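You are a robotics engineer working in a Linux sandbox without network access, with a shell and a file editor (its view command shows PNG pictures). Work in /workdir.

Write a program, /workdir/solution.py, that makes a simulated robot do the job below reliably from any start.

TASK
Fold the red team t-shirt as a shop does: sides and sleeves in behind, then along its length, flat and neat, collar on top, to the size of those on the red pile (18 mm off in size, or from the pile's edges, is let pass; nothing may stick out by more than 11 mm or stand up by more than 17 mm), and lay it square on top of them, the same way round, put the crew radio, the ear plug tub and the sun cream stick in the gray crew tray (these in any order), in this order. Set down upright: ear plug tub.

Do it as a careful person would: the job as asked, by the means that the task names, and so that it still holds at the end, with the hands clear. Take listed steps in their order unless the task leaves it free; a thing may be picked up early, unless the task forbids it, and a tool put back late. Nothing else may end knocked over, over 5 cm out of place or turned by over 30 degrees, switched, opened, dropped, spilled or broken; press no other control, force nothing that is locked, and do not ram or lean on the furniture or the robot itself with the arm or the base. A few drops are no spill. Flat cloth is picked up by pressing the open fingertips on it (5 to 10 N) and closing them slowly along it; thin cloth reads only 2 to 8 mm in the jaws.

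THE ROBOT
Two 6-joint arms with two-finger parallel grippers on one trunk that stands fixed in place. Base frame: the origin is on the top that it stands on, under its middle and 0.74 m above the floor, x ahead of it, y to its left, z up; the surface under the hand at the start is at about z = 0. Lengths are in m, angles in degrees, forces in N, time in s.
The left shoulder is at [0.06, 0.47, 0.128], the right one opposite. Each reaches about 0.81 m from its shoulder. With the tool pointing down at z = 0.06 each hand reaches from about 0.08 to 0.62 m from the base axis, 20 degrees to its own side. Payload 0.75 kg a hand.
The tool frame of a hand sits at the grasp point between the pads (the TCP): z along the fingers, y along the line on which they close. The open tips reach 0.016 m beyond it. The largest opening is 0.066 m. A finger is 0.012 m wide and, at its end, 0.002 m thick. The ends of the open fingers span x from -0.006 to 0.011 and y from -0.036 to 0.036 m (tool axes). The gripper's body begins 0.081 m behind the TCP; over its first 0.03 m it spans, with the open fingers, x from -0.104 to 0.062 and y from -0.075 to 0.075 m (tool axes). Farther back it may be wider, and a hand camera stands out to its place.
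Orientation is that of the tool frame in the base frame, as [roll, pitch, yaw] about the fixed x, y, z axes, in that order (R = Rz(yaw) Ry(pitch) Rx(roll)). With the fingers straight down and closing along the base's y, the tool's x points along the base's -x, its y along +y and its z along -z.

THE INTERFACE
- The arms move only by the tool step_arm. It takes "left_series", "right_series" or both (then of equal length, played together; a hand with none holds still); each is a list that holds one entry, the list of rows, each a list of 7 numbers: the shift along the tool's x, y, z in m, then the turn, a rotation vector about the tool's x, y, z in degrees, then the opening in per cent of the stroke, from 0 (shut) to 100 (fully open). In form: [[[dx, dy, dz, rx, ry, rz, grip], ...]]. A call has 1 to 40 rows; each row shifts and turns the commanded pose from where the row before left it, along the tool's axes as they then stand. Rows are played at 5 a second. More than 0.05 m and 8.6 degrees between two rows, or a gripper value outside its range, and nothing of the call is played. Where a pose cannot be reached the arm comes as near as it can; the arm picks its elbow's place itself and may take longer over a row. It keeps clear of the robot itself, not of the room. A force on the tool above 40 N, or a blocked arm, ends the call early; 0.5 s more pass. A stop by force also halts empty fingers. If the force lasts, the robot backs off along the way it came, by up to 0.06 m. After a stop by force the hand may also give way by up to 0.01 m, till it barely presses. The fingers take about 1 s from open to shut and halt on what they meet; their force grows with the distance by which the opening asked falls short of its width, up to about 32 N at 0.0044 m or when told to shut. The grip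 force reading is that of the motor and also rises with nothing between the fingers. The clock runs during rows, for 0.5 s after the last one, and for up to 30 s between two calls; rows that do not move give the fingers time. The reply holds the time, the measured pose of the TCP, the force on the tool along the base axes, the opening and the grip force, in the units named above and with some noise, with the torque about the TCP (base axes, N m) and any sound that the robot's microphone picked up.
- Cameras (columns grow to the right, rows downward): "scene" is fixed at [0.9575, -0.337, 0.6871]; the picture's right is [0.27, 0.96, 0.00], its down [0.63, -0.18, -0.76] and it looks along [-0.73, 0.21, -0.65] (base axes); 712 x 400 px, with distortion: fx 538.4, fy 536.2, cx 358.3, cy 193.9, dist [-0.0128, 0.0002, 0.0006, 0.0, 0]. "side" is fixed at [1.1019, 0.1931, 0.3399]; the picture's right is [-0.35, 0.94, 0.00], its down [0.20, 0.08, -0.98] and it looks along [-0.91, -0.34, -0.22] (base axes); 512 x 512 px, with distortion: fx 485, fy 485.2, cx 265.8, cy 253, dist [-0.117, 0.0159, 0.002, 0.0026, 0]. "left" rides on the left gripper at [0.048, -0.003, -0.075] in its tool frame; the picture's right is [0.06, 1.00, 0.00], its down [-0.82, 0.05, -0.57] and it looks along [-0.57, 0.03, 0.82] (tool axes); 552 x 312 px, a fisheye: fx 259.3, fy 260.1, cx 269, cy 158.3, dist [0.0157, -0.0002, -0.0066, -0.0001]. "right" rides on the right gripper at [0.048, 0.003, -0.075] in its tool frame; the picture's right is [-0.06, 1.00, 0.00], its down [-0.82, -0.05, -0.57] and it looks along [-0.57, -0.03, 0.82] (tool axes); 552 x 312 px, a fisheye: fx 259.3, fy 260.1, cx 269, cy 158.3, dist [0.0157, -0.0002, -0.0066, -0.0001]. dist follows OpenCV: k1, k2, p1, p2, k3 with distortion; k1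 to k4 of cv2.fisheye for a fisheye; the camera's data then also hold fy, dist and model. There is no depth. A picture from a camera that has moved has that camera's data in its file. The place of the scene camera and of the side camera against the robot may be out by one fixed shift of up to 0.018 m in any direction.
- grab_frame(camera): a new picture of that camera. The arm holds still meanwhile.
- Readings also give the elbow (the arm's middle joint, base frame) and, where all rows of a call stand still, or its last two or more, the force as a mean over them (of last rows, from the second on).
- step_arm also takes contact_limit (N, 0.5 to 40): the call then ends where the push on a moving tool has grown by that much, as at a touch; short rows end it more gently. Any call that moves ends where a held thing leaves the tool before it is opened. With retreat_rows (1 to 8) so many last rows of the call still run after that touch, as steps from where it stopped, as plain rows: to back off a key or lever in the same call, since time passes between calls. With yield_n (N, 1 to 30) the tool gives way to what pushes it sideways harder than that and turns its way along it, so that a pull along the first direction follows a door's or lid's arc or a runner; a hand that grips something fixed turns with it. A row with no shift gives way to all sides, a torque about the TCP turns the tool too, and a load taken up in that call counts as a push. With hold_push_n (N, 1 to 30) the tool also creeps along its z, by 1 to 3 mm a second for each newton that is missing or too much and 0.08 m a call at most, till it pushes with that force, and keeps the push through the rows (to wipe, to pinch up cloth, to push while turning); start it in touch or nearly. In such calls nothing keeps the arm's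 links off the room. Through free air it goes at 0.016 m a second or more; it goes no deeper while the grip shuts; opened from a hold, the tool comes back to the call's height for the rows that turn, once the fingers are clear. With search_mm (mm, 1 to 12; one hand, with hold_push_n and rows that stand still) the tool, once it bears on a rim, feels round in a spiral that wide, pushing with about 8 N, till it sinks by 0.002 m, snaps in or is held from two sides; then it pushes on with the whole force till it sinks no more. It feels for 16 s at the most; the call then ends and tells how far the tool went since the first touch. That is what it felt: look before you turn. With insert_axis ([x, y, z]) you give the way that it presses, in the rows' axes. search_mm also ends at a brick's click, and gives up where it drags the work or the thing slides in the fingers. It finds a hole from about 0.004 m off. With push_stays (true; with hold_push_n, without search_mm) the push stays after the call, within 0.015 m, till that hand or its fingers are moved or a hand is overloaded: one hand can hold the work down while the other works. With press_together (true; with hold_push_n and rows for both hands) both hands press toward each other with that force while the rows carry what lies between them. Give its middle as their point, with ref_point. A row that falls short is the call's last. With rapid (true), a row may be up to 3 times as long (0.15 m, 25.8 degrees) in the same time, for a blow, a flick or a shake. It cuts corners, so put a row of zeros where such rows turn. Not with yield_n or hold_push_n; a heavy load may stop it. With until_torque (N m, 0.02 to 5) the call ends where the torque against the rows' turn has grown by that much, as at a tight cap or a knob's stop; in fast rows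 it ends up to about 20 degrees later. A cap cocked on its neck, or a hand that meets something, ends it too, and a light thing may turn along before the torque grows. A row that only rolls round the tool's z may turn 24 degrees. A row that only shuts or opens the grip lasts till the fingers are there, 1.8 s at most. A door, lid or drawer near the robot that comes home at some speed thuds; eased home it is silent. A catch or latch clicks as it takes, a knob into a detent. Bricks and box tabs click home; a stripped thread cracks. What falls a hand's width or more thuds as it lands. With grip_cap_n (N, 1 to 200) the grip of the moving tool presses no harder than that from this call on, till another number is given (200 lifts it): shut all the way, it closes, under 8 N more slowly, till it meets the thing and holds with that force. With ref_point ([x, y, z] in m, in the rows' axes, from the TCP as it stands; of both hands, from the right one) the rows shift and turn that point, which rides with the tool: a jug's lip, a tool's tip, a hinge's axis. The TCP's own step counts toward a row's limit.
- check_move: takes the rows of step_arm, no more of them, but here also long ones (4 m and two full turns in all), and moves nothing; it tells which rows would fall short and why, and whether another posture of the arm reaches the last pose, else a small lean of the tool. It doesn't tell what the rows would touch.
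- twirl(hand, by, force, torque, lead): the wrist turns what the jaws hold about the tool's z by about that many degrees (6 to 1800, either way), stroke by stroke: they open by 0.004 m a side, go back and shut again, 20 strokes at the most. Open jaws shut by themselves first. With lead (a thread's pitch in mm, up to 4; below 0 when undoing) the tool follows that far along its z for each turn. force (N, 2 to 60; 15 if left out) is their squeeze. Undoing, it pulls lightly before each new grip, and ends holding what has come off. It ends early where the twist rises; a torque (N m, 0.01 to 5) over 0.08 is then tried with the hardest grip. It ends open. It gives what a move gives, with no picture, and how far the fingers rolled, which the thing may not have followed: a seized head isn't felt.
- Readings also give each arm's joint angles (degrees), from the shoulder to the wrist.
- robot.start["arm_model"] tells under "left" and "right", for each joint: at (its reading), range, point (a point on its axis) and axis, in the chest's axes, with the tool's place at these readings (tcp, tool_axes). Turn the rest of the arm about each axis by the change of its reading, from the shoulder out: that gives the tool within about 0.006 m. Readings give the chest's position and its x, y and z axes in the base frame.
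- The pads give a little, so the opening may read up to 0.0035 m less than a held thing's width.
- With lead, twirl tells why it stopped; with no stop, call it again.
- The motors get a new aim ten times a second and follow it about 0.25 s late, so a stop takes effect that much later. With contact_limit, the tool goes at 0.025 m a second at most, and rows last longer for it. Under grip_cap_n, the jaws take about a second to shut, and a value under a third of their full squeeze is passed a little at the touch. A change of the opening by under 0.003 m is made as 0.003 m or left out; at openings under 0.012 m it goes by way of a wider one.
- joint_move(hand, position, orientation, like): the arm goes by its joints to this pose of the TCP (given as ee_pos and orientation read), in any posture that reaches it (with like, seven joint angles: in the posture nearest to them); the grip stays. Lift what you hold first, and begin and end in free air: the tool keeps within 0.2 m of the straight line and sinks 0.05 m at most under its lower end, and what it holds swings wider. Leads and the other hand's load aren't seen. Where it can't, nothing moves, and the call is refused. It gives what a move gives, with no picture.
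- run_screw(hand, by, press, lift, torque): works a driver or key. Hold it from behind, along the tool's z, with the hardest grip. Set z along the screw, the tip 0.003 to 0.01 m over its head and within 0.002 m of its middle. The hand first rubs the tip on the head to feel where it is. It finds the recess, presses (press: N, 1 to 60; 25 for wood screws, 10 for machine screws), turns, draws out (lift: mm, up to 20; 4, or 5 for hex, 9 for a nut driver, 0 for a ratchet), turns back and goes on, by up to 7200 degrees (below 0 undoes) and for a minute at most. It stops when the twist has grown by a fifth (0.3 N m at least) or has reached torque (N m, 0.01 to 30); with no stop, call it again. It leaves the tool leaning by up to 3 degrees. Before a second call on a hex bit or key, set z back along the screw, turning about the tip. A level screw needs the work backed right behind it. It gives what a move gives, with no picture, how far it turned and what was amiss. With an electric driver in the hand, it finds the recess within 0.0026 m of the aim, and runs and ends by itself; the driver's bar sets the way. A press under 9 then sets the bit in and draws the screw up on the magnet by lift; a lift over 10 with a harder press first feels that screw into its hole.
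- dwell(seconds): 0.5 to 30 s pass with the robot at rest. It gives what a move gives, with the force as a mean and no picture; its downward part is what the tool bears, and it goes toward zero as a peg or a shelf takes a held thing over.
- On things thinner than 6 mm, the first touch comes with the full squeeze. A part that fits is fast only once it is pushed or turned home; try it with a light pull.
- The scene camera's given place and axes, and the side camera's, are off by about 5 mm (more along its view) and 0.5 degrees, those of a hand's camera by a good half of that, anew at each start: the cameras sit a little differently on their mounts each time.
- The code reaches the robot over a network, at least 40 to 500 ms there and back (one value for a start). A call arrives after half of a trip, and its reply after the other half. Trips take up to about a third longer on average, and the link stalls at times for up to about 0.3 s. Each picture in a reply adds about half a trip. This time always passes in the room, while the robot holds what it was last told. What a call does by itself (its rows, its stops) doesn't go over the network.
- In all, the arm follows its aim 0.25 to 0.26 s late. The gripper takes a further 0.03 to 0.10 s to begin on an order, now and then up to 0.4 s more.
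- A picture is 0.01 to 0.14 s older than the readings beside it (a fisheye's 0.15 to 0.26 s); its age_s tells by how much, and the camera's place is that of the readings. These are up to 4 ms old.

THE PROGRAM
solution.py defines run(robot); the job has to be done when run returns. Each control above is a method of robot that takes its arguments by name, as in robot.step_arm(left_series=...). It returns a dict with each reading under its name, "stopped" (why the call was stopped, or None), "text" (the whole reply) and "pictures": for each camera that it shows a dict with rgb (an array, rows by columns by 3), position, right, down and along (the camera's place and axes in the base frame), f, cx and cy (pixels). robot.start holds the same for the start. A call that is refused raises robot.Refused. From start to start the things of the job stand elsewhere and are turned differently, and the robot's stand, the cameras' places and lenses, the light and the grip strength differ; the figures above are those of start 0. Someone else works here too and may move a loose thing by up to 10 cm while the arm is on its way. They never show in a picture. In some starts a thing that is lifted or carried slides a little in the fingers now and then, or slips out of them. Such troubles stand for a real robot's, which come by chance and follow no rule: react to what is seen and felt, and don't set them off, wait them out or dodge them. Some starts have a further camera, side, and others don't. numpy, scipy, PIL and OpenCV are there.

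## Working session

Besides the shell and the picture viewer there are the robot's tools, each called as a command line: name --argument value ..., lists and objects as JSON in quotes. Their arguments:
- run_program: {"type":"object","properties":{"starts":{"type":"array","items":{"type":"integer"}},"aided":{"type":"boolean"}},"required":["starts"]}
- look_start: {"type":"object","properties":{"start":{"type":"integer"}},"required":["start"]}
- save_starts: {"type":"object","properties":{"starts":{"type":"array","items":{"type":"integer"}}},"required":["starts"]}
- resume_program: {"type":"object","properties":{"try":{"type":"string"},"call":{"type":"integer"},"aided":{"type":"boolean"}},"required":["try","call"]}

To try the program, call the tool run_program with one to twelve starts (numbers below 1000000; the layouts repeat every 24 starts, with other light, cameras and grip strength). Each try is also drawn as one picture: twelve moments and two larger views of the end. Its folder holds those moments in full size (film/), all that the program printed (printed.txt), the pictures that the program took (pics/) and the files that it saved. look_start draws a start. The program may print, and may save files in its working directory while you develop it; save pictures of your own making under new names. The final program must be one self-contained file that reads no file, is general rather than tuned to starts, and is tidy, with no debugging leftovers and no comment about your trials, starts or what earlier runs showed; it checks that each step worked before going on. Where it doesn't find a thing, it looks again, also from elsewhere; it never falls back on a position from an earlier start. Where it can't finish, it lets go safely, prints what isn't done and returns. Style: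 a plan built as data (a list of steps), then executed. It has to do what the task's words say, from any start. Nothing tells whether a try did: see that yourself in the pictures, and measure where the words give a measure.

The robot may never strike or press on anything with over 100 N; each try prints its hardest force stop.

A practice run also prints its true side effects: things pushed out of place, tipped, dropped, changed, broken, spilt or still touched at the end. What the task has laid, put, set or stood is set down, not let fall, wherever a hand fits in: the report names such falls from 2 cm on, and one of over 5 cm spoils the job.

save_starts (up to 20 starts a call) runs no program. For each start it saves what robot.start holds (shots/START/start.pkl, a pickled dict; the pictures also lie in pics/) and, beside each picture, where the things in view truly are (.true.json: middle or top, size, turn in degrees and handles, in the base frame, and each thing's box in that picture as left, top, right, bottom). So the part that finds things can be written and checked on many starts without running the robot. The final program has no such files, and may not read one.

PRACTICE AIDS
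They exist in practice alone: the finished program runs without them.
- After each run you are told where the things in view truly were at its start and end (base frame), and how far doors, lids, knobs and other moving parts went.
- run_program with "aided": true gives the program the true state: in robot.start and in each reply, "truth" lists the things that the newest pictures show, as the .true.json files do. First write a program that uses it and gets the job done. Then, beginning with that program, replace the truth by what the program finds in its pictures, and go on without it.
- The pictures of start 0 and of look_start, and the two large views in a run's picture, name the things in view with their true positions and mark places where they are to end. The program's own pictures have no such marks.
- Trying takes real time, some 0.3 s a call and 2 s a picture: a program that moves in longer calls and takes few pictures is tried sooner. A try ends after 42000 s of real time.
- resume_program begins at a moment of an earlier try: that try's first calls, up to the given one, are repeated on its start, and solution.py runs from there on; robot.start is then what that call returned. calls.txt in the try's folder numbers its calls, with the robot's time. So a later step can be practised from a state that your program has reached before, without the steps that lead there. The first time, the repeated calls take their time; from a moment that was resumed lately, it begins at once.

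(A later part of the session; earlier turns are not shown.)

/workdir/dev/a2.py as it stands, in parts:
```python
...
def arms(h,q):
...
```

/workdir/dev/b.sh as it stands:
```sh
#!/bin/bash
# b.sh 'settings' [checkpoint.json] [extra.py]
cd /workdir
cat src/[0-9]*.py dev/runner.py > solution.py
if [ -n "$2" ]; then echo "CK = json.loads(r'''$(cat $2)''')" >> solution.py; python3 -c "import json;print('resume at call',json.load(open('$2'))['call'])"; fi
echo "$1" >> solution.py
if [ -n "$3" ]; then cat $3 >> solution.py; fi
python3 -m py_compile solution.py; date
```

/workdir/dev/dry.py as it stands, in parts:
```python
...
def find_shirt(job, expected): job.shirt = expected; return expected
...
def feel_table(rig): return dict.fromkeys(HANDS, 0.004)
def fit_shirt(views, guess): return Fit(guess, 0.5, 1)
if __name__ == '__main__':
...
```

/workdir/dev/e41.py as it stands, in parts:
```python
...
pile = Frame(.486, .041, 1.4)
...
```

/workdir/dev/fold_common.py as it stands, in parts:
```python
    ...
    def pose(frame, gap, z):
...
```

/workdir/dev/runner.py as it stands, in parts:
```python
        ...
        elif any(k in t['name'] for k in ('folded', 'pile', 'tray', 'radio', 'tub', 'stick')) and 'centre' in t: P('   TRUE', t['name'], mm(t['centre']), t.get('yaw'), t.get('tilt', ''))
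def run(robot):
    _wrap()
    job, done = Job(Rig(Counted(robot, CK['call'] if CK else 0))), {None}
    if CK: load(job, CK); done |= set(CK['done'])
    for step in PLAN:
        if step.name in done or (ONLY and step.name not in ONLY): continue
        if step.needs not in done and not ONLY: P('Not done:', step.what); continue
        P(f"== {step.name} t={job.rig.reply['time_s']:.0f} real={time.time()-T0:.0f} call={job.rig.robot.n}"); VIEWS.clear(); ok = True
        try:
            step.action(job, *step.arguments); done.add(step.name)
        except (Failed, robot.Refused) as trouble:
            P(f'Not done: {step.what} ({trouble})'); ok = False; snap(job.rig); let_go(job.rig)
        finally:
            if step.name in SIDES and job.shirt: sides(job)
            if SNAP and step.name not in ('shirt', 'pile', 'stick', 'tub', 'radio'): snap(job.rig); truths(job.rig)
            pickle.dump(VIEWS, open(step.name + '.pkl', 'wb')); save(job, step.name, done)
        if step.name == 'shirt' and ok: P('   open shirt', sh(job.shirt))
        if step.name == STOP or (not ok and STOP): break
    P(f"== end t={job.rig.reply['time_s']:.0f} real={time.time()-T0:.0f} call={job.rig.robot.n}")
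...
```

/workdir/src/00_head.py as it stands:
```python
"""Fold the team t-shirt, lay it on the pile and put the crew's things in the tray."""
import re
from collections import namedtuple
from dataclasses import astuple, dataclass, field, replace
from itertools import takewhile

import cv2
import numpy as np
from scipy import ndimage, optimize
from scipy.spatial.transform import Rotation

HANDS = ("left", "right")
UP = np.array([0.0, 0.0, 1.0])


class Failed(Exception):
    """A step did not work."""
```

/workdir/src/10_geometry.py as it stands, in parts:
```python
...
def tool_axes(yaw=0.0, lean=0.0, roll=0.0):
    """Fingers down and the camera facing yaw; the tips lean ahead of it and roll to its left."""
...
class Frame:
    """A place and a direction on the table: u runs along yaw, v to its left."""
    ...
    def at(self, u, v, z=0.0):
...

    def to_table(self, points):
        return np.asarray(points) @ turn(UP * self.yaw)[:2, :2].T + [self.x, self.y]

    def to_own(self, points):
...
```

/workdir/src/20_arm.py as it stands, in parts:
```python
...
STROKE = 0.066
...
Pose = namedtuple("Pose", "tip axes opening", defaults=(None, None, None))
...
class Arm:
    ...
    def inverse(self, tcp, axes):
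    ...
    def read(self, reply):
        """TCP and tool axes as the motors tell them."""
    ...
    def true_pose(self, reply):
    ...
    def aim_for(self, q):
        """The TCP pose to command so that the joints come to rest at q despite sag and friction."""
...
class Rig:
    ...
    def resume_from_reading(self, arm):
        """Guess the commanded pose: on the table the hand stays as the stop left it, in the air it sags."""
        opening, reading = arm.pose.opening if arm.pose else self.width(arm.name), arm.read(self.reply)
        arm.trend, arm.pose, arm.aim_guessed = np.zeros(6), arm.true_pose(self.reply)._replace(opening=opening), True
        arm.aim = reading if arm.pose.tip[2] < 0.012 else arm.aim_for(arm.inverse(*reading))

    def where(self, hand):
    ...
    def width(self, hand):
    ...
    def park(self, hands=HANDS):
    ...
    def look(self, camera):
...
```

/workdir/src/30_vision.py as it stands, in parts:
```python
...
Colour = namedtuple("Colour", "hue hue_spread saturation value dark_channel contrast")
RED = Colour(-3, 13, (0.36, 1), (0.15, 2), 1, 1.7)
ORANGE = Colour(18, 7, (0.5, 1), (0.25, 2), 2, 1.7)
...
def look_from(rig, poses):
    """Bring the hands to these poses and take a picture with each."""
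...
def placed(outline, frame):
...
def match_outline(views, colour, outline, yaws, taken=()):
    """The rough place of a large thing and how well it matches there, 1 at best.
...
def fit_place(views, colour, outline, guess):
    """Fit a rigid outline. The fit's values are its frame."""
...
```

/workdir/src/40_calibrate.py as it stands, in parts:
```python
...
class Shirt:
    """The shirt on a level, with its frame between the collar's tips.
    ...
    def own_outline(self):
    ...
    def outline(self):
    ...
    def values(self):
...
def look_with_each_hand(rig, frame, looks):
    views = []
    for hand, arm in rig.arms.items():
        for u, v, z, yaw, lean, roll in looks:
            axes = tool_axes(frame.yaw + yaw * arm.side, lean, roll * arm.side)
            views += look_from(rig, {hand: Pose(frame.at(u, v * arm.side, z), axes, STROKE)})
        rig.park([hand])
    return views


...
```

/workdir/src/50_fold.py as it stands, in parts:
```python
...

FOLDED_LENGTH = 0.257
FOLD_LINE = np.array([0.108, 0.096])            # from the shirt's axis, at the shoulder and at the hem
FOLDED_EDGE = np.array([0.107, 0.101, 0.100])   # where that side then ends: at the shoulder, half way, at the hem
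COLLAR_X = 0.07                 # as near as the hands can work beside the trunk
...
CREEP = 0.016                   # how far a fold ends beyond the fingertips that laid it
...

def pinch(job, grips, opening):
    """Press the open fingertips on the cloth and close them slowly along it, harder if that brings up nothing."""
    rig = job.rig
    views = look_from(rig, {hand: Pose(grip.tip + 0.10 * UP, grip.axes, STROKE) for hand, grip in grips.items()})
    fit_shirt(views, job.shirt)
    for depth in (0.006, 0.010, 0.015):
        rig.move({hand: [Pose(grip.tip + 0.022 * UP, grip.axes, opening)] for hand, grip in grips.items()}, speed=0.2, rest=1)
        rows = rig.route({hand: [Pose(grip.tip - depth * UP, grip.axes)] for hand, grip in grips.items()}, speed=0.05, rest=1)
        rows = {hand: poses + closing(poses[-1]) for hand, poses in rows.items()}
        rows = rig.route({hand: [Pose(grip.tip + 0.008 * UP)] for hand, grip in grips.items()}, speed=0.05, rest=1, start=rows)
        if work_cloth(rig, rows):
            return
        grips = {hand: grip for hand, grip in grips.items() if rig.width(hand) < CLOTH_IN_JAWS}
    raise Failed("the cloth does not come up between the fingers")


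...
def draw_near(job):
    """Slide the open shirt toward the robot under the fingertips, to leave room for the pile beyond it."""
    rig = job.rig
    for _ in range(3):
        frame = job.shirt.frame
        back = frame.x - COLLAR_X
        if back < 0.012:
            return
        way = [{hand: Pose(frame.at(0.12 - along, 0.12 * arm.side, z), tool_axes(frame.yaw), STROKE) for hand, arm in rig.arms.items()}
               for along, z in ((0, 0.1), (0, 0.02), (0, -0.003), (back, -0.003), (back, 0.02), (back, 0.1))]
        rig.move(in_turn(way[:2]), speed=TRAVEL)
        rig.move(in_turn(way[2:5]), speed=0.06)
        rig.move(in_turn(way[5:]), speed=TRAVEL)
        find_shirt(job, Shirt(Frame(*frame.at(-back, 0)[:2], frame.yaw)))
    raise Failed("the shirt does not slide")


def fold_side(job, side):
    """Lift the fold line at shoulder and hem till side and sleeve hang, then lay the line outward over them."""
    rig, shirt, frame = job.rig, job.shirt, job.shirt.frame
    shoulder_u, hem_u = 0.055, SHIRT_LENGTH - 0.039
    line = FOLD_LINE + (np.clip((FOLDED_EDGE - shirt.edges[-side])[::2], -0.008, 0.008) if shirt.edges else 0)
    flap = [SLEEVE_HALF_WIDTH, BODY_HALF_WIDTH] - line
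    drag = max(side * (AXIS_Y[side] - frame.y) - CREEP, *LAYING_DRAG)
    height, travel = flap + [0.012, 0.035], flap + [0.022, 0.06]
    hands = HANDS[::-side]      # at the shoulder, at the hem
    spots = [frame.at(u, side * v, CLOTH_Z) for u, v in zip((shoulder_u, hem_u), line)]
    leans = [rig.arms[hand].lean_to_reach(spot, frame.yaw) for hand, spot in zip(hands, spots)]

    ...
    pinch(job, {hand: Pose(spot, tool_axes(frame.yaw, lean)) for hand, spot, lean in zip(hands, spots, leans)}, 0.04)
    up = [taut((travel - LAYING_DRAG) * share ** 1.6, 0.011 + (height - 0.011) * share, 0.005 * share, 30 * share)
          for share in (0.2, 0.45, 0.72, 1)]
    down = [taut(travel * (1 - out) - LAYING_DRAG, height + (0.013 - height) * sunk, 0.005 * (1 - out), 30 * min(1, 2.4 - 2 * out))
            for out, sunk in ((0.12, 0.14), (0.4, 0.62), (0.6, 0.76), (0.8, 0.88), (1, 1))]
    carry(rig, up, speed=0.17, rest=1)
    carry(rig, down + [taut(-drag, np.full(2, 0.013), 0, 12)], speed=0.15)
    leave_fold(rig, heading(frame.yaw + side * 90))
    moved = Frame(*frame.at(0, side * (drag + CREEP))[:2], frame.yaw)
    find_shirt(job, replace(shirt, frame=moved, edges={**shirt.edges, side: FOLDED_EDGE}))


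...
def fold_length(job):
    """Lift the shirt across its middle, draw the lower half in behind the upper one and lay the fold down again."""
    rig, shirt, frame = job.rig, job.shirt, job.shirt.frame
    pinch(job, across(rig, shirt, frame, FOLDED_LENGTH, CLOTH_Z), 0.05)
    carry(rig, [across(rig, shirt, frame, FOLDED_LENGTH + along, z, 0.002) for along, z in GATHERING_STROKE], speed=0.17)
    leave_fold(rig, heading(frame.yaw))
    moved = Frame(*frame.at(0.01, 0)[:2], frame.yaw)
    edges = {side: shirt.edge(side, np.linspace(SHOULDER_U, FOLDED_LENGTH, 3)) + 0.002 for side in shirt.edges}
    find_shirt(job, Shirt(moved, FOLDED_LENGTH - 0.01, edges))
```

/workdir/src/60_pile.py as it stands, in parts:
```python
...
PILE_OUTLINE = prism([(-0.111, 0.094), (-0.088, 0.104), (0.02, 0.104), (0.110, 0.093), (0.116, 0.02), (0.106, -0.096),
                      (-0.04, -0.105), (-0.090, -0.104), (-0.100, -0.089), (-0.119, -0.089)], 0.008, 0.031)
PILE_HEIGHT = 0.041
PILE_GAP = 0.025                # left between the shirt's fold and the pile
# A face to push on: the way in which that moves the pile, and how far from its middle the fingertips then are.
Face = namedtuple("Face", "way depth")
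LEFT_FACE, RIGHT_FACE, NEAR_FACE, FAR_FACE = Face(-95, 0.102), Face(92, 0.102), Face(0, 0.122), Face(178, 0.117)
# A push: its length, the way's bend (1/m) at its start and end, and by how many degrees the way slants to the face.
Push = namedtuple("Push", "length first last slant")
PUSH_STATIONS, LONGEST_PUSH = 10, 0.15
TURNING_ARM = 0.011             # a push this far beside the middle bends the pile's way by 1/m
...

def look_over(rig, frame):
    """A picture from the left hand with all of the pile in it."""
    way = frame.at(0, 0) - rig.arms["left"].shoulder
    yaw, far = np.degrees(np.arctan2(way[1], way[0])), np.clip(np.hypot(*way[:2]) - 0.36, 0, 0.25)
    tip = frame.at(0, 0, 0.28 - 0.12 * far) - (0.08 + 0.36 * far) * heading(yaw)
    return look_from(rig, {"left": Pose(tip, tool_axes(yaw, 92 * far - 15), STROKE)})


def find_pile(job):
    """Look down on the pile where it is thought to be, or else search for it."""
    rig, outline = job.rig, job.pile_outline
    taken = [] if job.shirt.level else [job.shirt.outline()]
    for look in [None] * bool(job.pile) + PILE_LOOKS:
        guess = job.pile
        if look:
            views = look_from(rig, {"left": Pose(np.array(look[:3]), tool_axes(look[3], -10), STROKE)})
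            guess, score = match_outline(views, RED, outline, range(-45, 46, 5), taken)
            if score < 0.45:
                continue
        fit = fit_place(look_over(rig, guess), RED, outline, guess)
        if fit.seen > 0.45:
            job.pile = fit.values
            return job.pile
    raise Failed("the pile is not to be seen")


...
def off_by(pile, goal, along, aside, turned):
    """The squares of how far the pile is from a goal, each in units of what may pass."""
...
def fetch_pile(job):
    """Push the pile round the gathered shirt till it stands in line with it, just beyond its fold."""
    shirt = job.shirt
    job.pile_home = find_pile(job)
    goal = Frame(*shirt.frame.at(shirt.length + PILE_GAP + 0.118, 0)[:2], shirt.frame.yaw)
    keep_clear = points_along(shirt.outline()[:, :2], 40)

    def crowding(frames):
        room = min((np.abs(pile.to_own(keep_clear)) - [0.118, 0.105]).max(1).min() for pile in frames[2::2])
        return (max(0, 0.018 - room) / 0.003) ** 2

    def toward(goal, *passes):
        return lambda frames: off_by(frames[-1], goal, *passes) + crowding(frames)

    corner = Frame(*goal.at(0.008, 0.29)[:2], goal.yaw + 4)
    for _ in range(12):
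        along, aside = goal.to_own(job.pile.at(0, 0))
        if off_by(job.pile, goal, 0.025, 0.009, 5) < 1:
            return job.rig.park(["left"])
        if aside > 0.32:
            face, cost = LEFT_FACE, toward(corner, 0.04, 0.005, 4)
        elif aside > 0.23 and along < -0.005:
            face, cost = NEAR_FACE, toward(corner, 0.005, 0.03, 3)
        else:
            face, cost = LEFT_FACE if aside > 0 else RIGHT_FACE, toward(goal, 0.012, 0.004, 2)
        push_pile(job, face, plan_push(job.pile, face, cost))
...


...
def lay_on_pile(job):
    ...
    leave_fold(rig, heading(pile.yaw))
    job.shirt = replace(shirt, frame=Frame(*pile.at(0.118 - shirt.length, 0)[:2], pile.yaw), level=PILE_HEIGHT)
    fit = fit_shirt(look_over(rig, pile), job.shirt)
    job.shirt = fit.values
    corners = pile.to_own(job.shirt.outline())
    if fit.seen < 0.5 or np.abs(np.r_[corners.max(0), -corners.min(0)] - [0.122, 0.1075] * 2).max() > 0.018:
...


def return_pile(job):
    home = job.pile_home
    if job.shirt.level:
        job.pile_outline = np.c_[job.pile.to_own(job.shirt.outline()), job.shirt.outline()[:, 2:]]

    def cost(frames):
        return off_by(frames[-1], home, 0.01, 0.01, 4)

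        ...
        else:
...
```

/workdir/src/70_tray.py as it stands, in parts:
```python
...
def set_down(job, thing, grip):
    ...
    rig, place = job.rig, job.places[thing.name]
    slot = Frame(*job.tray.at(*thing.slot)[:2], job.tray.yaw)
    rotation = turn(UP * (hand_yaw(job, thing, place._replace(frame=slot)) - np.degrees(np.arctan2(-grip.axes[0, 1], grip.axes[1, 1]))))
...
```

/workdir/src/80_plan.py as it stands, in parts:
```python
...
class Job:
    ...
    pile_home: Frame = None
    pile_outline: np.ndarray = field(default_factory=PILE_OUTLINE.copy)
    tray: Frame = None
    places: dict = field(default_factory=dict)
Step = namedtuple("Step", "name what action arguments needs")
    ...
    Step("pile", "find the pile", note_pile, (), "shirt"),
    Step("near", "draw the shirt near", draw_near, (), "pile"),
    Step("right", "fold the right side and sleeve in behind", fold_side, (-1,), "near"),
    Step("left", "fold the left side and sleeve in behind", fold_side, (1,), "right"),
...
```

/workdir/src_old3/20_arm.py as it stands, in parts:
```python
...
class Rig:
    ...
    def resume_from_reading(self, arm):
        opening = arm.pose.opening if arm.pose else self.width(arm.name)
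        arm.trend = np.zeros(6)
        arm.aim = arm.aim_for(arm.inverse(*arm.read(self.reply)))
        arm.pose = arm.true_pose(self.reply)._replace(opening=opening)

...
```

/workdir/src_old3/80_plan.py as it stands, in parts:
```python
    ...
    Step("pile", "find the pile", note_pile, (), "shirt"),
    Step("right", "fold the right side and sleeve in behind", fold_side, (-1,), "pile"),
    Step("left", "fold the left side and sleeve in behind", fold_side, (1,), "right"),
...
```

View /workdir/view/a.png

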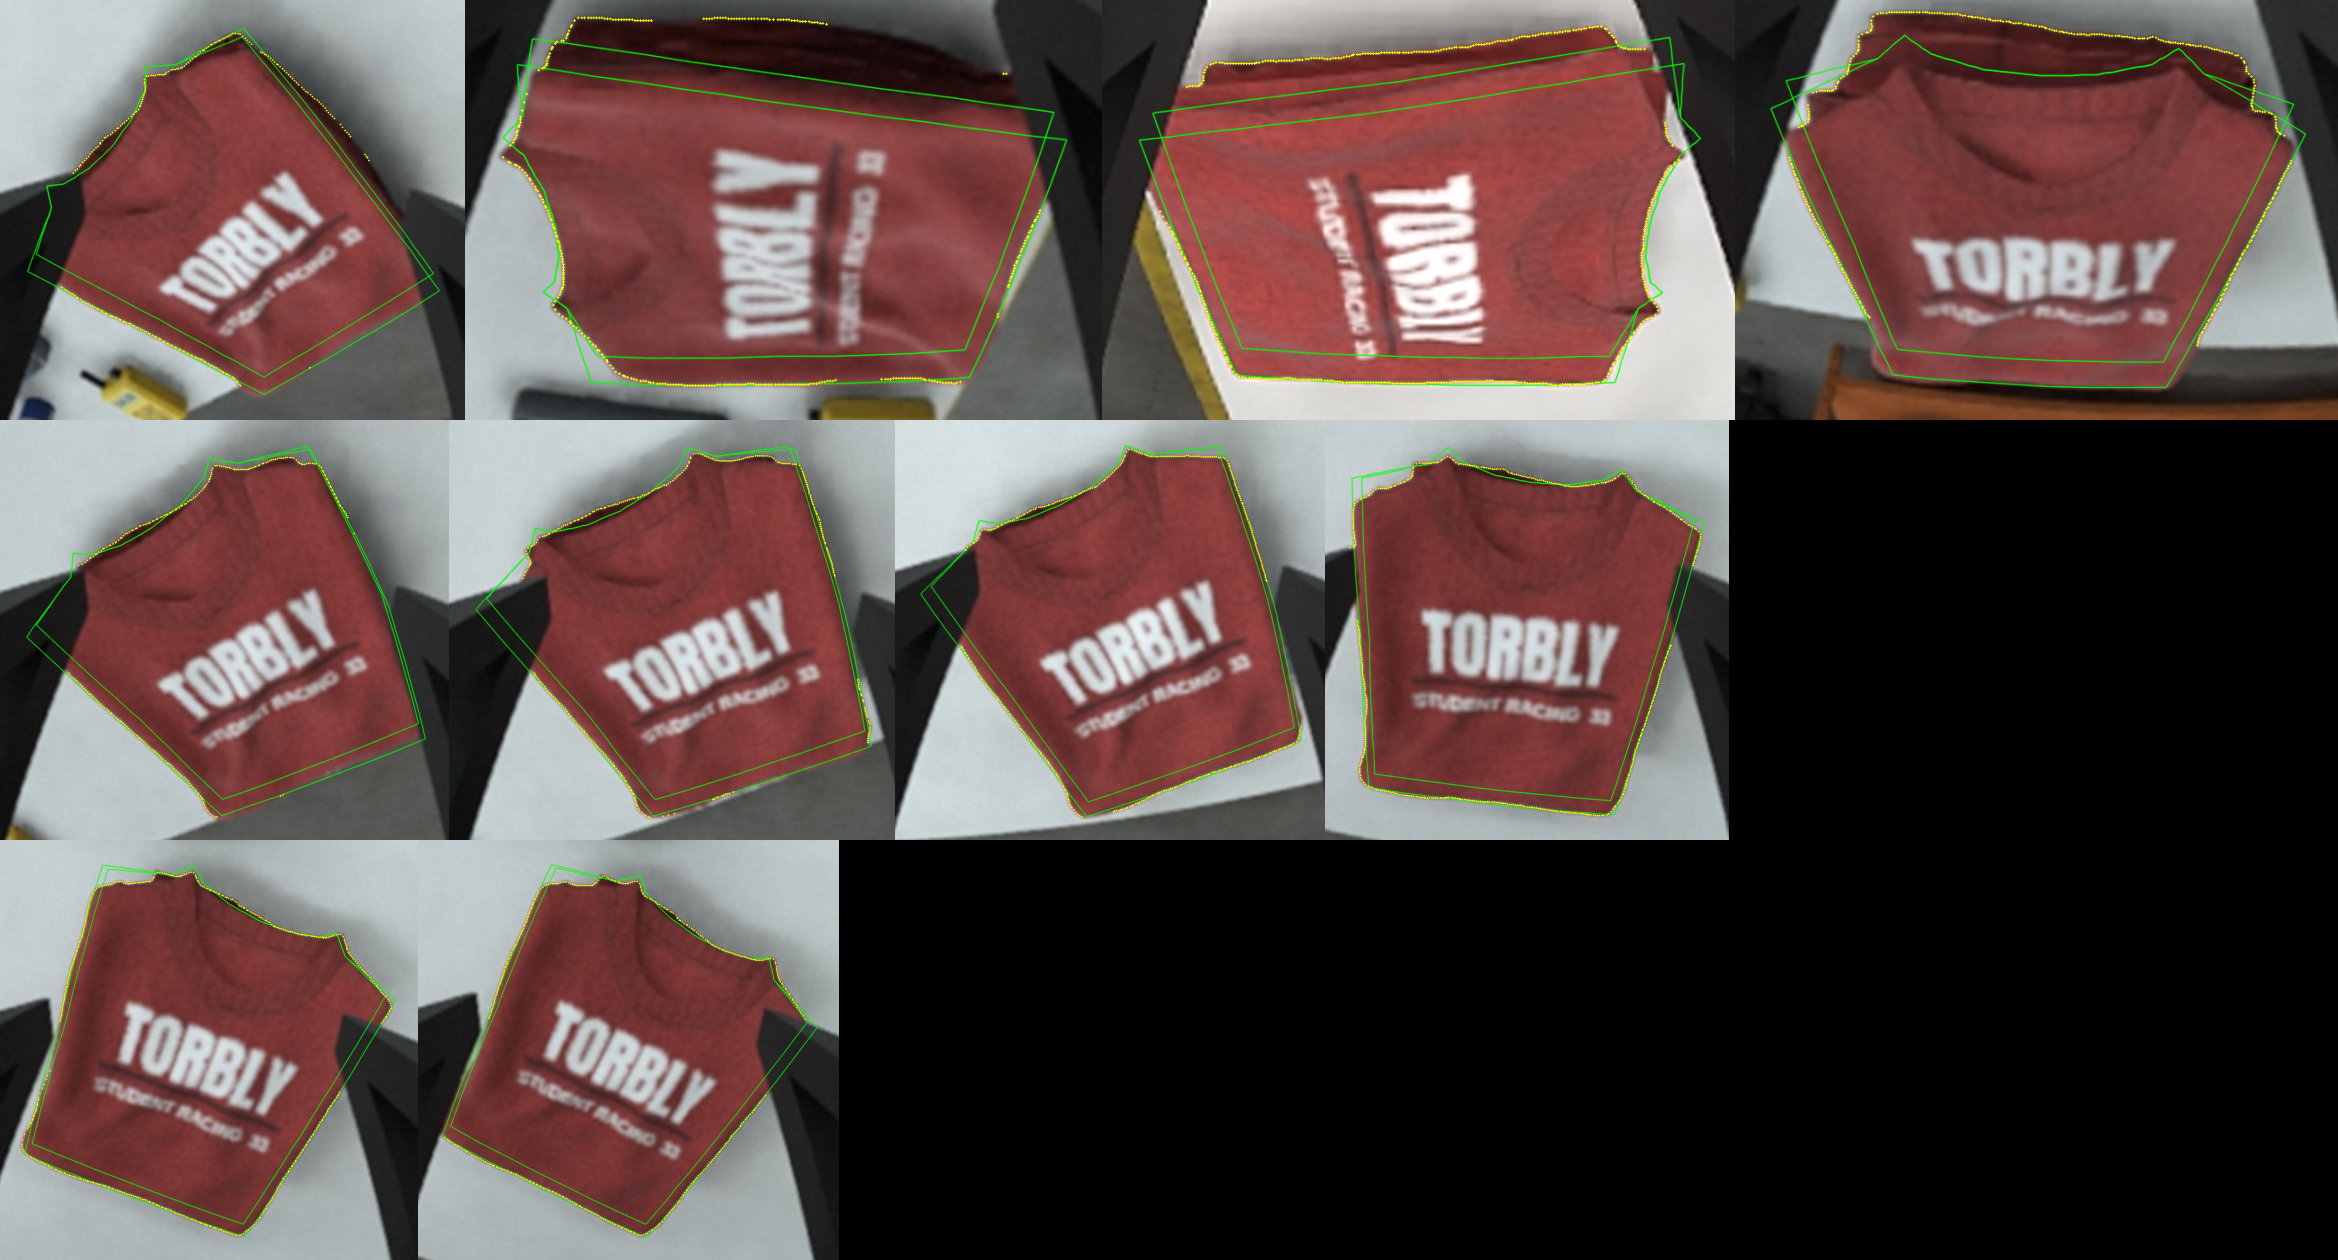

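```bash
cd /workdir && cp -r src src_old4 && python3 - <<'E'
def edit(p, *pairs):
    s = open(p).read()
    for a, b in pairs:
        assert s.count(a) == 1, (p, a, s.count(a))
        s = s.replace(a, b)
    open(p, 'w').write(s)
edit('src/00_head.py', ('''    """A step did not work."""
''', '''    """A step did not work."""


class Moved(Failed):
    """A thing has been moved since it was last seen, so the step has to begin again."""
'''), ('astuple, dataclass, field, replace', 'astuple, dataclass, field, replace'))
edit('src/20_arm.py', ('''        """Guess the commanded pose: on the table the hand stays as the stop left it, in the air it sags."""
        opening, reading = arm.pose.opening if arm.pose else self.width(arm.name), arm.read(self.reply)
        arm.trend, arm.pose, arm.aim_guessed = np.zeros(6), arm.true_pose(self.reply)._replace(opening=opening), True
        arm.aim = reading if arm.pose.tip[2] < 0.012 else arm.aim_for(arm.inverse(*reading))
''', '''        opening = arm.pose.opening if arm.pose else self.width(arm.name)
        arm.trend, arm.pose = np.zeros(6), arm.true_pose(self.reply)._replace(opening=opening)
        arm.aim, arm.aim_guessed = arm.aim_for(arm.inverse(*arm.read(self.reply))), True
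'''))
edit('src/30_vision.py', ('RED = Colour(-3, 13, (0.36, 1), (0.15, 2), 1, 1.7)', 'RED = Colour(-3, 13, (0.36, 1), (0.15, 2), 1, 1.25)'))
edit('src/10_geometry.py', ('''    def to_table(self, points):''', '''    def shifted(self, u, v=0.0):
        return Frame(*self.at(u, v)[:2], self.yaw)

    def to_table(self, points):'''))
edit('src/50_fold.py',
('FOLD_LINE = np.array([0.108, 0.096]) ', 'FOLD_LINE = np.array([0.105, 0.097]) '),
('FOLDED_EDGE = np.array([0.107, 0.101, 0.100])', 'FOLDED_EDGE = np.array([0.107, 0.101, 0.100])'),
('FOLDED_LENGTH = 0.257', 'FOLDED_LENGTH = 0.256'),
('''    views = look_from(rig, {hand: Pose(grip.tip + 0.10 * UP, grip.axes, STROKE) for hand, grip in grips.items()})
    fit_shirt(views, job.shirt)
''', '''    check_unmoved(job, look_from(rig, {hand: Pose(grip.tip + 0.10 * UP, grip.axes, STROKE) for hand, grip in grips.items()}))
'''),
('''def pinch(job, grips, opening):''', '''def check_unmoved(job, views):
    """Look for the shirt anew if these views have it elsewhere than it was."""
    before = job.shirt
    frame, _ = match_outline(views + [job.rig.look("scene")], RED, before.own_outline(), [before.frame.yaw],
                             [placed(PILE_OUTLINE, job.pile)])
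    if np.abs(before.frame.to_own(frame.at(0, 0))).max() > 0.018:
        if np.abs(find_shirt(job, replace(before, frame=frame)).outline() - before.outline()).max() > 0.018:
            raise Moved("the shirt keeps being moved")
        job.shirt = before


def pinch(job, grips, opening):'''),
('''        frame = job.shirt.frame
        back = frame.x - COLLAR_X
        if back < 0.012:
            return
        way = [{hand: Pose(frame.at(0.12 - along, 0.12 * arm.side, z), tool_axes(frame.yaw), STROKE) for hand, arm in rig.arms.items()}
               for along, z in ((0, 0.1), (0, 0.02), (0, -0.003), (back, -0.003), (back, 0.02), (back, 0.1))]
''', '''        frame = job.shirt.frame
        goal = Frame(min(frame.x, COLLAR_X), np.clip(frame.y, 0, 0.1), np.clip(frame.yaw, -2, 2))
        if np.all(np.abs(np.subtract(astuple(frame), astuple(goal))) < [0.015, 0.012, 3]):
            return
        way = [{hand: Pose(place.at(0.12, 0.12 * arm.side, z), tool_axes(place.yaw), STROKE) for hand, arm in rig.arms.items()}
               for place, z in ((frame, 0.1), (frame, 0.02), (frame, -0.003), (goal, -0.003), (goal, 0.02), (goal, 0.1))]
'''),
('find_shirt(job, Shirt(Frame(*frame.at(-back, 0)[:2], frame.yaw)))', 'find_shirt(job, Shirt(goal))'),
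('''    rig, shirt, frame = job.rig, job.shirt, job.shirt.frame
    shoulder_u''', '''    if not job.shirt.edges:
        draw_near(job)
    rig, shirt, frame = job.rig, job.shirt, job.shirt.frame
    shoulder_u'''),
('''    moved = Frame(*frame.at(0, side * (drag + CREEP))[:2], frame.yaw)
    find_shirt(job, replace(shirt, frame=moved, edges''', '''    find_shirt(job, replace(shirt, frame=frame.shifted(0, side * (drag + CREEP)), edges'''),
('''    moved = Frame(*frame.at(0.01, 0)[:2], frame.yaw)
''', ''),
('find_shirt(job, Shirt(moved, FOLDED_LENGTH - 0.01, edges))', 'find_shirt(job, Shirt(frame.shifted(0.01), FOLDED_LENGTH - 0.01, edges))'))
edit('src/60_pile.py',
('Face(-95, 0.102), Face(92, 0.102), Face(0, 0.122), Face(178, 0.117)', 'Face(-94, 0.102), Face(95, 0.102), Face(0, 0.122), Face(178, 0.127)'),
('PUSH_STATIONS, LONGEST_PUSH = 10, 0.15', 'PUSH_STATIONS, LONGEST_PUSH = 10, 0.19'),
('''def look_over(rig, frame):
    """A picture from the left hand with all of the pile in it."""
    way = frame.at(0, 0) - rig.arms["left"].shoulder
''', '''def look_over(rig, frame, hand="left"):
    """A picture with all of the pile in it."""
    way = frame.at(0, 0) - rig.arms[hand].shoulder
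'''),
('return look_from(rig, {"left": Pose(tip, tool_axes(yaw, 92 * far - 15), STROKE)})', '''return look_from(rig, {hand: Pose(tip, tool_axes(yaw, 92 * far - 15), STROKE)})


def on_pile(shirt, pile):
    """The shirt as it would lie square on the pile."""
    return replace(shirt, frame=pile.shifted(-PILE_OFFSET - shirt.length / 2), level=PILE_HEIGHT)


def fit_pile(job, views, guess):
    """Fit the pile's frame, by the shirt's outline once that lies on top."""
    if not job.shirt.level:
        return fit_place(views, RED, PILE_OUTLINE, guess)
    fit = fit_shirt(views, on_pile(job.shirt, guess))
    return fit._replace(values=fit.values.frame.shifted(PILE_OFFSET + fit.values.length / 2))'''),
('PILE_HEIGHT = 0.041\n', 'PILE_HEIGHT = 0.041\nPILE_OFFSET = 0.005             # of its outline\'s origin beyond the middle of its top\n'),
('    rig, outline = job.rig, job.pile_outline\n', '    rig = job.rig\n'),
('match_outline(views, RED, outline, range(-45, 46, 5), taken)', 'match_outline(views, RED, PILE_OUTLINE, range(-45, 46, 5), taken)'),
('fit = fit_place(look_over(rig, guess), RED, outline, guess)', 'fit = fit_pile(job, look_over(rig, guess), guess)'),
('goal = Frame(*shirt.frame.at(shirt.length + PILE_GAP + 0.118, 0)[:2], shirt.frame.yaw)', 'goal = shirt.frame.shifted(shirt.length + PILE_GAP + 0.118)'),
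('''    job.shirt = replace(shirt, frame=Frame(*pile.at(0.118 - shirt.length, 0)[:2], pile.yaw), level=PILE_HEIGHT)
    fit = fit_shirt(look_over(rig, pile), job.shirt)
''', '''    views = []
    for hand in HANDS:
        views += look_over(rig, pile, hand)
        rig.park([hand])
    fit = fit_shirt(views, on_pile(replace(shirt, edges=dict.fromkeys(shirt.edges, FOLDED_EDGE), skew=0), pile))
'''),
('corners = pile.to_own(job.shirt.outline())', 'corners = pile.shifted(-PILE_OFFSET).to_own(job.shirt.outline())'),
('''    if job.shirt.level:
        job.pile_outline = np.c_[job.pile.to_own(job.shirt.outline()), job.shirt.outline()[:, 2:]]
''', ''),
('return off_by(frames[-1], home, 0.01, 0.01, 4)', 'return off_by(frames[-1], home, 0.008, 0.008, 4)'))
edit('src/70_tray.py', ('slot = Frame(*job.tray.at(*thing.slot)[:2], job.tray.yaw)', 'slot = job.tray.shifted(*thing.slot)'))
edit('src/80_plan.py', ('    pile_outline: np.ndarray = field(default_factory=PILE_OUTLINE.copy)\n', ''),
('''    Step("near", "draw the shirt near", draw_near, (), "pile"),
''', ''), ('(-1,), "near")', '(-1,), "pile")'))
edit('src/90_run.py', ('''def run(robot):''', '''def perform(job, step, tries=3):
    try:
        step.action(job, *step.arguments)
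    except Moved:
        if tries == 1:
            raise
        perform(job, step, tries - 1)


def run(robot):'''), ('''            step.action(job, *step.arguments)
            done.add''', '''            perform(job, step)
            done.add'''))
edit('dev/runner.py', ('step.action(job, *step.arguments); done.add', 'perform(job, step); done.add'))
edit('dev/dry.py', ("def fit_shirt(views, guess)", "def check_unmoved(job, views): pass\ndef fit_shirt(views, guess)"))
E
python3 dev/dry.py; python3 dev/e41.py
```

```text
0 x0 0.077 y 0.10 pile(0.330,0.530,27) pkg(0.087,0.045); 
    fetch(0.33,0.53,27)(0.41,0.36,12)(0.48,0.36,4)(0.48,0.17,2)(0.48,0.05,0); 
    return(0.45,0.21,0)(0.40,0.40,16)(0.33,0.53,27)
1 x0 0.077 y 0.05 pile(0.359,0.490,1) pkg(0.087,0.045); 
    fetch(0.36,0.49,1)(0.39,0.33,5)(0.48,0.34,4)(0.48,0.15,2)(0.48,0.05,0); 
    return(0.45,0.21,0)(0.39,0.39,7)(0.36,0.49,1)
2 x0 0.077 y 0.00 pile(0.406,0.400,-1) pkg(0.087,0.030); 
    fetch(0.41,0.40,-1)(0.41,0.32,4)(0.48,0.32,4)(0.48,0.13,2)(0.48,0.03,0); 
    return(0.44,0.22,0)(0.41,0.40,-1)
3 x0 0.077 y 0.10 pile(0.400,0.480,5) pkg(0.087,0.045); 
    fetch(0.40,0.48,5)(0.43,0.33,5)(0.48,0.34,4)(0.48,0.15,2)(0.48,0.05,0); 
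    return(0.45,0.21,0)(0.42,0.40,5)(0.40,0.48,5)
4 x0 0.077 y 0.05 pile(0.397,0.485,-12) pkg(0.087,0.045); 
    fetch(0.40,0.48,-12)(0.40,0.33,5)(0.48,0.34,4)(0.48,0.15,2)(0.48,0.05,0); 
    return(0.45,0.21,0)(0.41,0.40,-3)(0.40,0.49,-12)
5 x0 0.077 y 0.05 pile(0.386,0.475,4) pkg(0.087,0.045); 
    fetch(0.39,0.47,4)(0.41,0.33,5)(0.48,0.34,4)(0.48,0.15,2)(0.48,0.05,0); 
    return(0.45,0.21,0)(0.41,0.40,6)(0.39,0.48,4)
6 x0 0.077 y 0.05 pile(0.322,0.493,27) pkg(0.087,0.045); 
    fetch(0.32,0.49,27)(0.39,0.33,6)(0.48,0.34,4)(0.48,0.15,2)(0.48,0.05,0); 
    return(0.45,0.21,0)(0.39,0.39,20)(0.32,0.49,27)
7 x0 0.127 y 0.05 pile(0.450,0.500,5) pkg(0.080,0.045); 
    fetch(0.45,0.50,5)(0.46,0.33,4)(0.47,0.14,3)(0.47,0.05,0); 
    return(0.44,0.21,0)(0.45,0.40,-2)(0.45,0.50,5)
8 x0 0.077 y 0.05 pile(0.359,0.476,-20) pkg(0.087,0.045); 
    fetch(0.36,0.48,-20)(0.35,0.33,5)(0.48,0.34,4)(0.48,0.15,2)(0.48,0.05,0); 
    return(0.45,0.21,0)(0.39,0.39,5)(0.38,0.48,-15)(0.36,0.48,-19)
9 x0 0.127 y 0.10 pile(0.370,0.530,-18) pkg(0.080,0.045); 
    fetch(0.37,0.53,-18)(0.37,0.34,5)(0.48,0.34,4)(0.47,0.15,2)(0.47,0.05,0); 
    return(0.44,0.21,0)(0.39,0.40,3)(0.37,0.53,-17)
10 x0 0.077 y 0.05 pile(0.397,0.475,18) pkg(0.087,0.045); 
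    fetch(0.40,0.47,18)(0.44,0.33,5)(0.48,0.34,4)(0.48,0.15,2)(0.48,0.05,0); 
    return(0.45,0.21,0)(0.42,0.40,11)(0.40,0.47,18)
11 x0 0.077 y 0.10 pile(0.400,0.500,5) pkg(0.087,0.045); 
    fetch(0.40,0.50,5)(0.43,0.33,5)(0.48,0.34,4)(0.48,0.15,2)(0.48,0.05,0); 
    return(0.45,0.21,0)(0.42,0.40,4)(0.40,0.50,5)
12 x0 0.077 y 0.05 pile(0.402,0.454,-2) pkg(0.087,0.045); 
    fetch(0.40,0.45,-2)(0.42,0.33,5)(0.48,0.34,4)(0.48,0.15,2)(0.48,0.05,0); 
    return(0.45,0.21,0)(0.41,0.40,1)(0.40,0.45,-2)
13 x0 0.127 y 0.05 pile(0.477,0.426,-3) pkg(0.080,0.045); 
    fetch(0.48,0.43,-3)(0.47,0.33,4)(0.47,0.14,2)(0.47,0.05,0); 
    return(0.44,0.21,0)(0.47,0.40,-7)(0.47,0.43,-3)
14 x0 0.077 y 0.00 pile(0.350,0.420,5) pkg(0.087,0.030); 
    fetch(0.35,0.42,5)(0.37,0.31,5)(0.48,0.32,4)(0.48,0.13,2)(0.48,0.03,0); 
    return(0.44,0.22,0)(0.37,0.39,12)(0.36,0.42,6)
15 x0 0.127 y 0.05 pile(0.414,0.472,5) pkg(0.080,0.045); 
    fetch(0.41,0.47,5)(0.44,0.33,5)(0.48,0.34,4)(0.47,0.15,2)(0.47,0.05,0); 
    return(0.44,0.21,0)(0.42,0.40,3)(0.41,0.47,5)
16 x0 0.077 y 0.05 pile(0.380,0.485,-17) pkg(0.087,0.045); 
    fetch(0.38,0.48,-17)(0.38,0.33,5)(0.48,0.34,4)(0.48,0.15,2)(0.48,0.05,0); 
    return(0.45,0.21,0)(0.39,0.40,1)(0.38,0.49,-16)
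17 x0 0.077 y 0.05 pile(0.350,0.502,19) pkg(0.087,0.045); 
    fetch(0.35,0.50,19)(0.41,0.33,5)(0.48,0.34,4)(0.48,0.15,2)(0.48,0.05,0); 
    return(0.45,0.21,0)(0.40,0.40,14)(0.35,0.50,19)
18 x0 0.077 y 0.00 pile(0.405,0.422,-13) pkg(0.087,0.030); 
    fetch(0.41,0.42,-13)(0.40,0.31,4)(0.48,0.32,4)(0.48,0.13,2)(0.48,0.03,0); 
    return(0.44,0.22,0)(0.41,0.40,-9)(0.41,0.42,-12)
19 x0 0.127 y 0.05 pile(0.381,0.474,7) pkg(0.080,0.045); 
    fetch(0.38,0.47,7)(0.41,0.33,5)(0.48,0.34,4)(0.47,0.15,2)(0.47,0.05,0); 
    return(0.44,0.21,0)(0.40,0.40,7)(0.38,0.47,7)
20 x0 0.077 y 0.10 pile(0.329,0.533,24) pkg(0.087,0.045); 
    fetch(0.33,0.53,24)(0.41,0.36,12)(0.48,0.36,4)(0.48,0.17,2)(0.48,0.05,0); 
    return(0.45,0.21,0)(0.40,0.40,15)(0.33,0.53,24)
21 x0 0.077 y 0.05 pile(0.360,0.520,5) pkg(0.087,0.045); 
    fetch(0.36,0.52,5)(0.41,0.34,7)(0.48,0.34,4)(0.48,0.15,2)(0.48,0.05,0); 
    return(0.45,0.21,0)(0.40,0.40,8)(0.36,0.52,5)
22 x0 0.127 y 0.05 pile(0.382,0.471,13) pkg(0.080,0.045); 
    fetch(0.38,0.47,13)(0.42,0.33,5)(0.48,0.34,4)(0.47,0.15,2)(0.47,0.05,0); 
    return(0.44,0.21,0)(0.40,0.40,10)(0.38,0.47,13)
23 x0 0.127 y 0.10 pile(0.429,0.519,15) pkg(0.080,0.045); 
    fetch(0.43,0.52,15)(0.46,0.33,4)(0.48,0.34,4)(0.47,0.15,2)(0.47,0.05,0); 
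    return(0.44,0.21,0)(0.44,0.40,3)(0.43,0.52,15)
050 lay 4 red [0.665 0.297 0.29 ] floor [[0.25999999046325684, 0.10000000149011612, 0.10000000149011612], [0.05000000074505806, 0.05999999865889549, 0.05999999865889549], [0.4099999964237213, 0.38999998569488525, 0.3700000047683716], [0.41999998688697815, 0.4099999964237213, 0.38999998569488525]] finger [0.11 0.1  0.1 ] [0.25 0.26 0.25] [0.17 0.17 0.17]
050 lay 5 red [0.655 0.308 0.305] floor [[0.9399999976158142, 0.9399999976158142, 0.9300000071525574], [0.4699999988079071, 0.46000000834465027, 0.4300000071525574], [0.44999998807907104, 0.4300000071525574, 0.4099999964237213], [0.12999999523162842, 0.12999999523162842, 0.12999999523162842]] finger [0.1  0.1  0.09] [0.2  0.2  0.19] [0.14 0.13 0.13]
050 lay 6 red [0.681 0.319 0.313] floor [[0.6299999952316284, 0.6200000047683716, 0.6100000143051147], [0.46000000834465027, 0.4399999976158142, 0.41999998688697815], [0.25999999046325684, 0.25, 0.23999999463558197]] finger [0.15 0.14 0.14] [0.14 0.13 0.13] [1.   0.99 0.99]
044 lay 0 red [0.644 0.295 0.292] floor [[0.9200000166893005, 0.9200000166893005, 0.9200000166893005], [0.8299999833106995, 0.8299999833106995, 0.8199999928474426], [0.0, 0.0, 0.0], [0.4300000071525574, 0.3799999952316284, 0.3499999940395355]] finger [0.17 0.15 0.16] [0.24 0.24 0.24] [0.15 0.15 0.15]
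044 fetch -3 red [0.666 0.282 0.276] floor [[0.3499999940395355, 0.3400000035762787, 0.3400000035762787], [0.17000000178813934, 0.17000000178813934, 0.17000000178813934], [0.4300000071525574, 0.4099999964237213, 0.4000000059604645], [0.41999998688697815, 0.3100000023841858, 0.25999999046325684]] finger [0.12 0.11 0.11] [0.27 0.26 0.27] [0.18 0.18 0.18]
[4] (352,31,4.8) len 252 skew 1 -1:[117, 103, 95] 1:[112, 113, 90] 1.1 0.72
[5, 6] (355,33,2.2) len 253 skew -3 -1:[110, 114, 92] 1:[116, 102, 97] 2.7 0.85
[4, 5, 6] (356,32,3.4) len 251 skew -1 -1:[114, 100, 92] 1:[115, 99, 92] 2.4 0.99
[4, 5, 6, 9] (355,32,3.7) len 252 skew -1 -1:[115, 101, 90] 1:[115, 101, 90] 2.9 1.00
(342,189,0.7) len 251 skew 3 -1:[117, 102, 94] 1:[114, 108, 92] 1.2 0.73 [474, 190, 0]
(344,225,-2.4) len 250 skew 2 -1:[118, 102, 97] 1:[115, 106, 94] 1.0 0.81 [476, 220, 0]
(325,336,12.7) len 252 skew 2 -1:[115, 103, 96] 1:[113, 107, 94] 0.7 0.75 [454, 365, 0]
(290,501,2.3) len 252 skew 1 -1:[114, 102, 97] 1:[113, 104, 96] 0.9 0.83 [422, 507, 0]
(225,544,-10.2) len 251 skew -0 -1:[114, 103, 98] 1:[113, 104, 97] 0.7 0.87 [355, 521, 0]
(230,565,-14.9) len 251 skew -0 -1:[113, 103, 98] 1:[112, 104, 97] 0.8 0.80 [357, 530, 0]
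```

```bash
cd /workdir && dev/b.sh "STOP='tray'; SIDES=('lay',)"
```

```text
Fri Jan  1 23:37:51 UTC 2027
```

run_program --starts '[122]' --aided true

```text
start 122: the program ran to its end; ended at 177 s after 115 calls; force stops 1, the hardest at 49 N; side effects: te pile was pushed out of place; picture: runs/051_start122/film.png
truly, at the start (base frame, m): red team t-shirt middle [0.321, 0.0, 0.002], its own corners (two of the hem, then the upper outer ends) [[0.581, -0.182, 0.002], [0.581, 0.182, 0.003], [0.194, 0.274, 0.003], [0.194, -0.274, 0.003]], the middle of its top edge [0.097, 0.0, 0.002], 100% lying open; crew radio middle [0.384, -0.236, 0.015], turned 80.0 degrees; gray crew tray top [0.335, -0.4, 0.004], turned 90.0 degrees; ear plug tub middle [0.477, -0.397, 0.023], turned 66.0 degrees; sun cream stick middle [0.53, -0.316, 0.035], turned 85.0 degrees; gray crew tray middle [0.335, -0.4, 0.015], turned 90.0 degrees
truly, at the end (base frame, m): red team t-shirt middle [0.244, 0.029, 0.015], its own corners (two of the hem, then the upper outer ends) [[0.29, -0.007, 0.001], [0.277, 0.074, 0.001], [0.188, -0.018, 0.005], [0.2, 0.078, 0.009]], the middle of its top edge [0.115, 0.023, 0.002], 28% lying open; crew radio middle [0.384, -0.236, 0.015], turned 80.0 degrees; gray crew tray top [0.335, -0.4, 0.004], turned 90.0 degrees; ear plug tub middle [0.477, -0.397, 0.023], turned 66.0 degrees; sun cream stick middle [0.53, -0.316, 0.035], turned 85.0 degrees; gray crew tray middle [0.335, -0.4, 0.015], turned 90.0 degrees; folded team t-shirt middle [0.396, 0.311, 0.031], turned 93.0 degrees; folded team t-shirt middle [0.397, 0.307, 0.01], turned 91.0 degrees
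   STOP 84 step_arm stopped in row 9 (right hand): the held thing left the tool; the commanded pose is now the measured one | time_s: 128.0 left_ee_pos: [0.3407, 0.119, 0.0204] left_orientation: [177.3, 33.8, 88.6] left_ft_force: [-1.0, 0.8, 2.7] left_wrist_torque: [0.04, -0.16, 0.07] left_width: 0.0157 left_grip_force: 0.7 left_joint angles: [41.2, 17.9, 0.0, 116.4, 51.0, 30.7, -90.8] left_elbow: [0.1722, 0.3721, 0.3952] 
   STOP 105 step_arm stopped in row 3 (left hand): the force on the tool passed its limit at 49 N (the readings are from after the stop); the commanded pose is now the measured one | time_s: 168.3 left_ee_pos: [0.2471, 0.3036, 0.0183] left_orientation: [179.3, 27.5, -179.4] left_ft_force: [-2.1, 0.8, 5.5] left_wrist_torque: [0.12, 0.2, 0.13] left_width: 0.0659 left_grip_force: 1.5 left_joint angles: [60.8, -9.0, 0.0, 151.5, -47.6, 33.7, 100.9] left_elbow: [0.0661, 0.4602, 0.4341
Not done: bring the pile within reach of both hands (the move ended early: stopped in row 3 (left hand): the force on the tool passed its limit at 49 N (the readings are from after the stop); the commanded pose is now the measured one)
== end t=177 real=621 call=115
```

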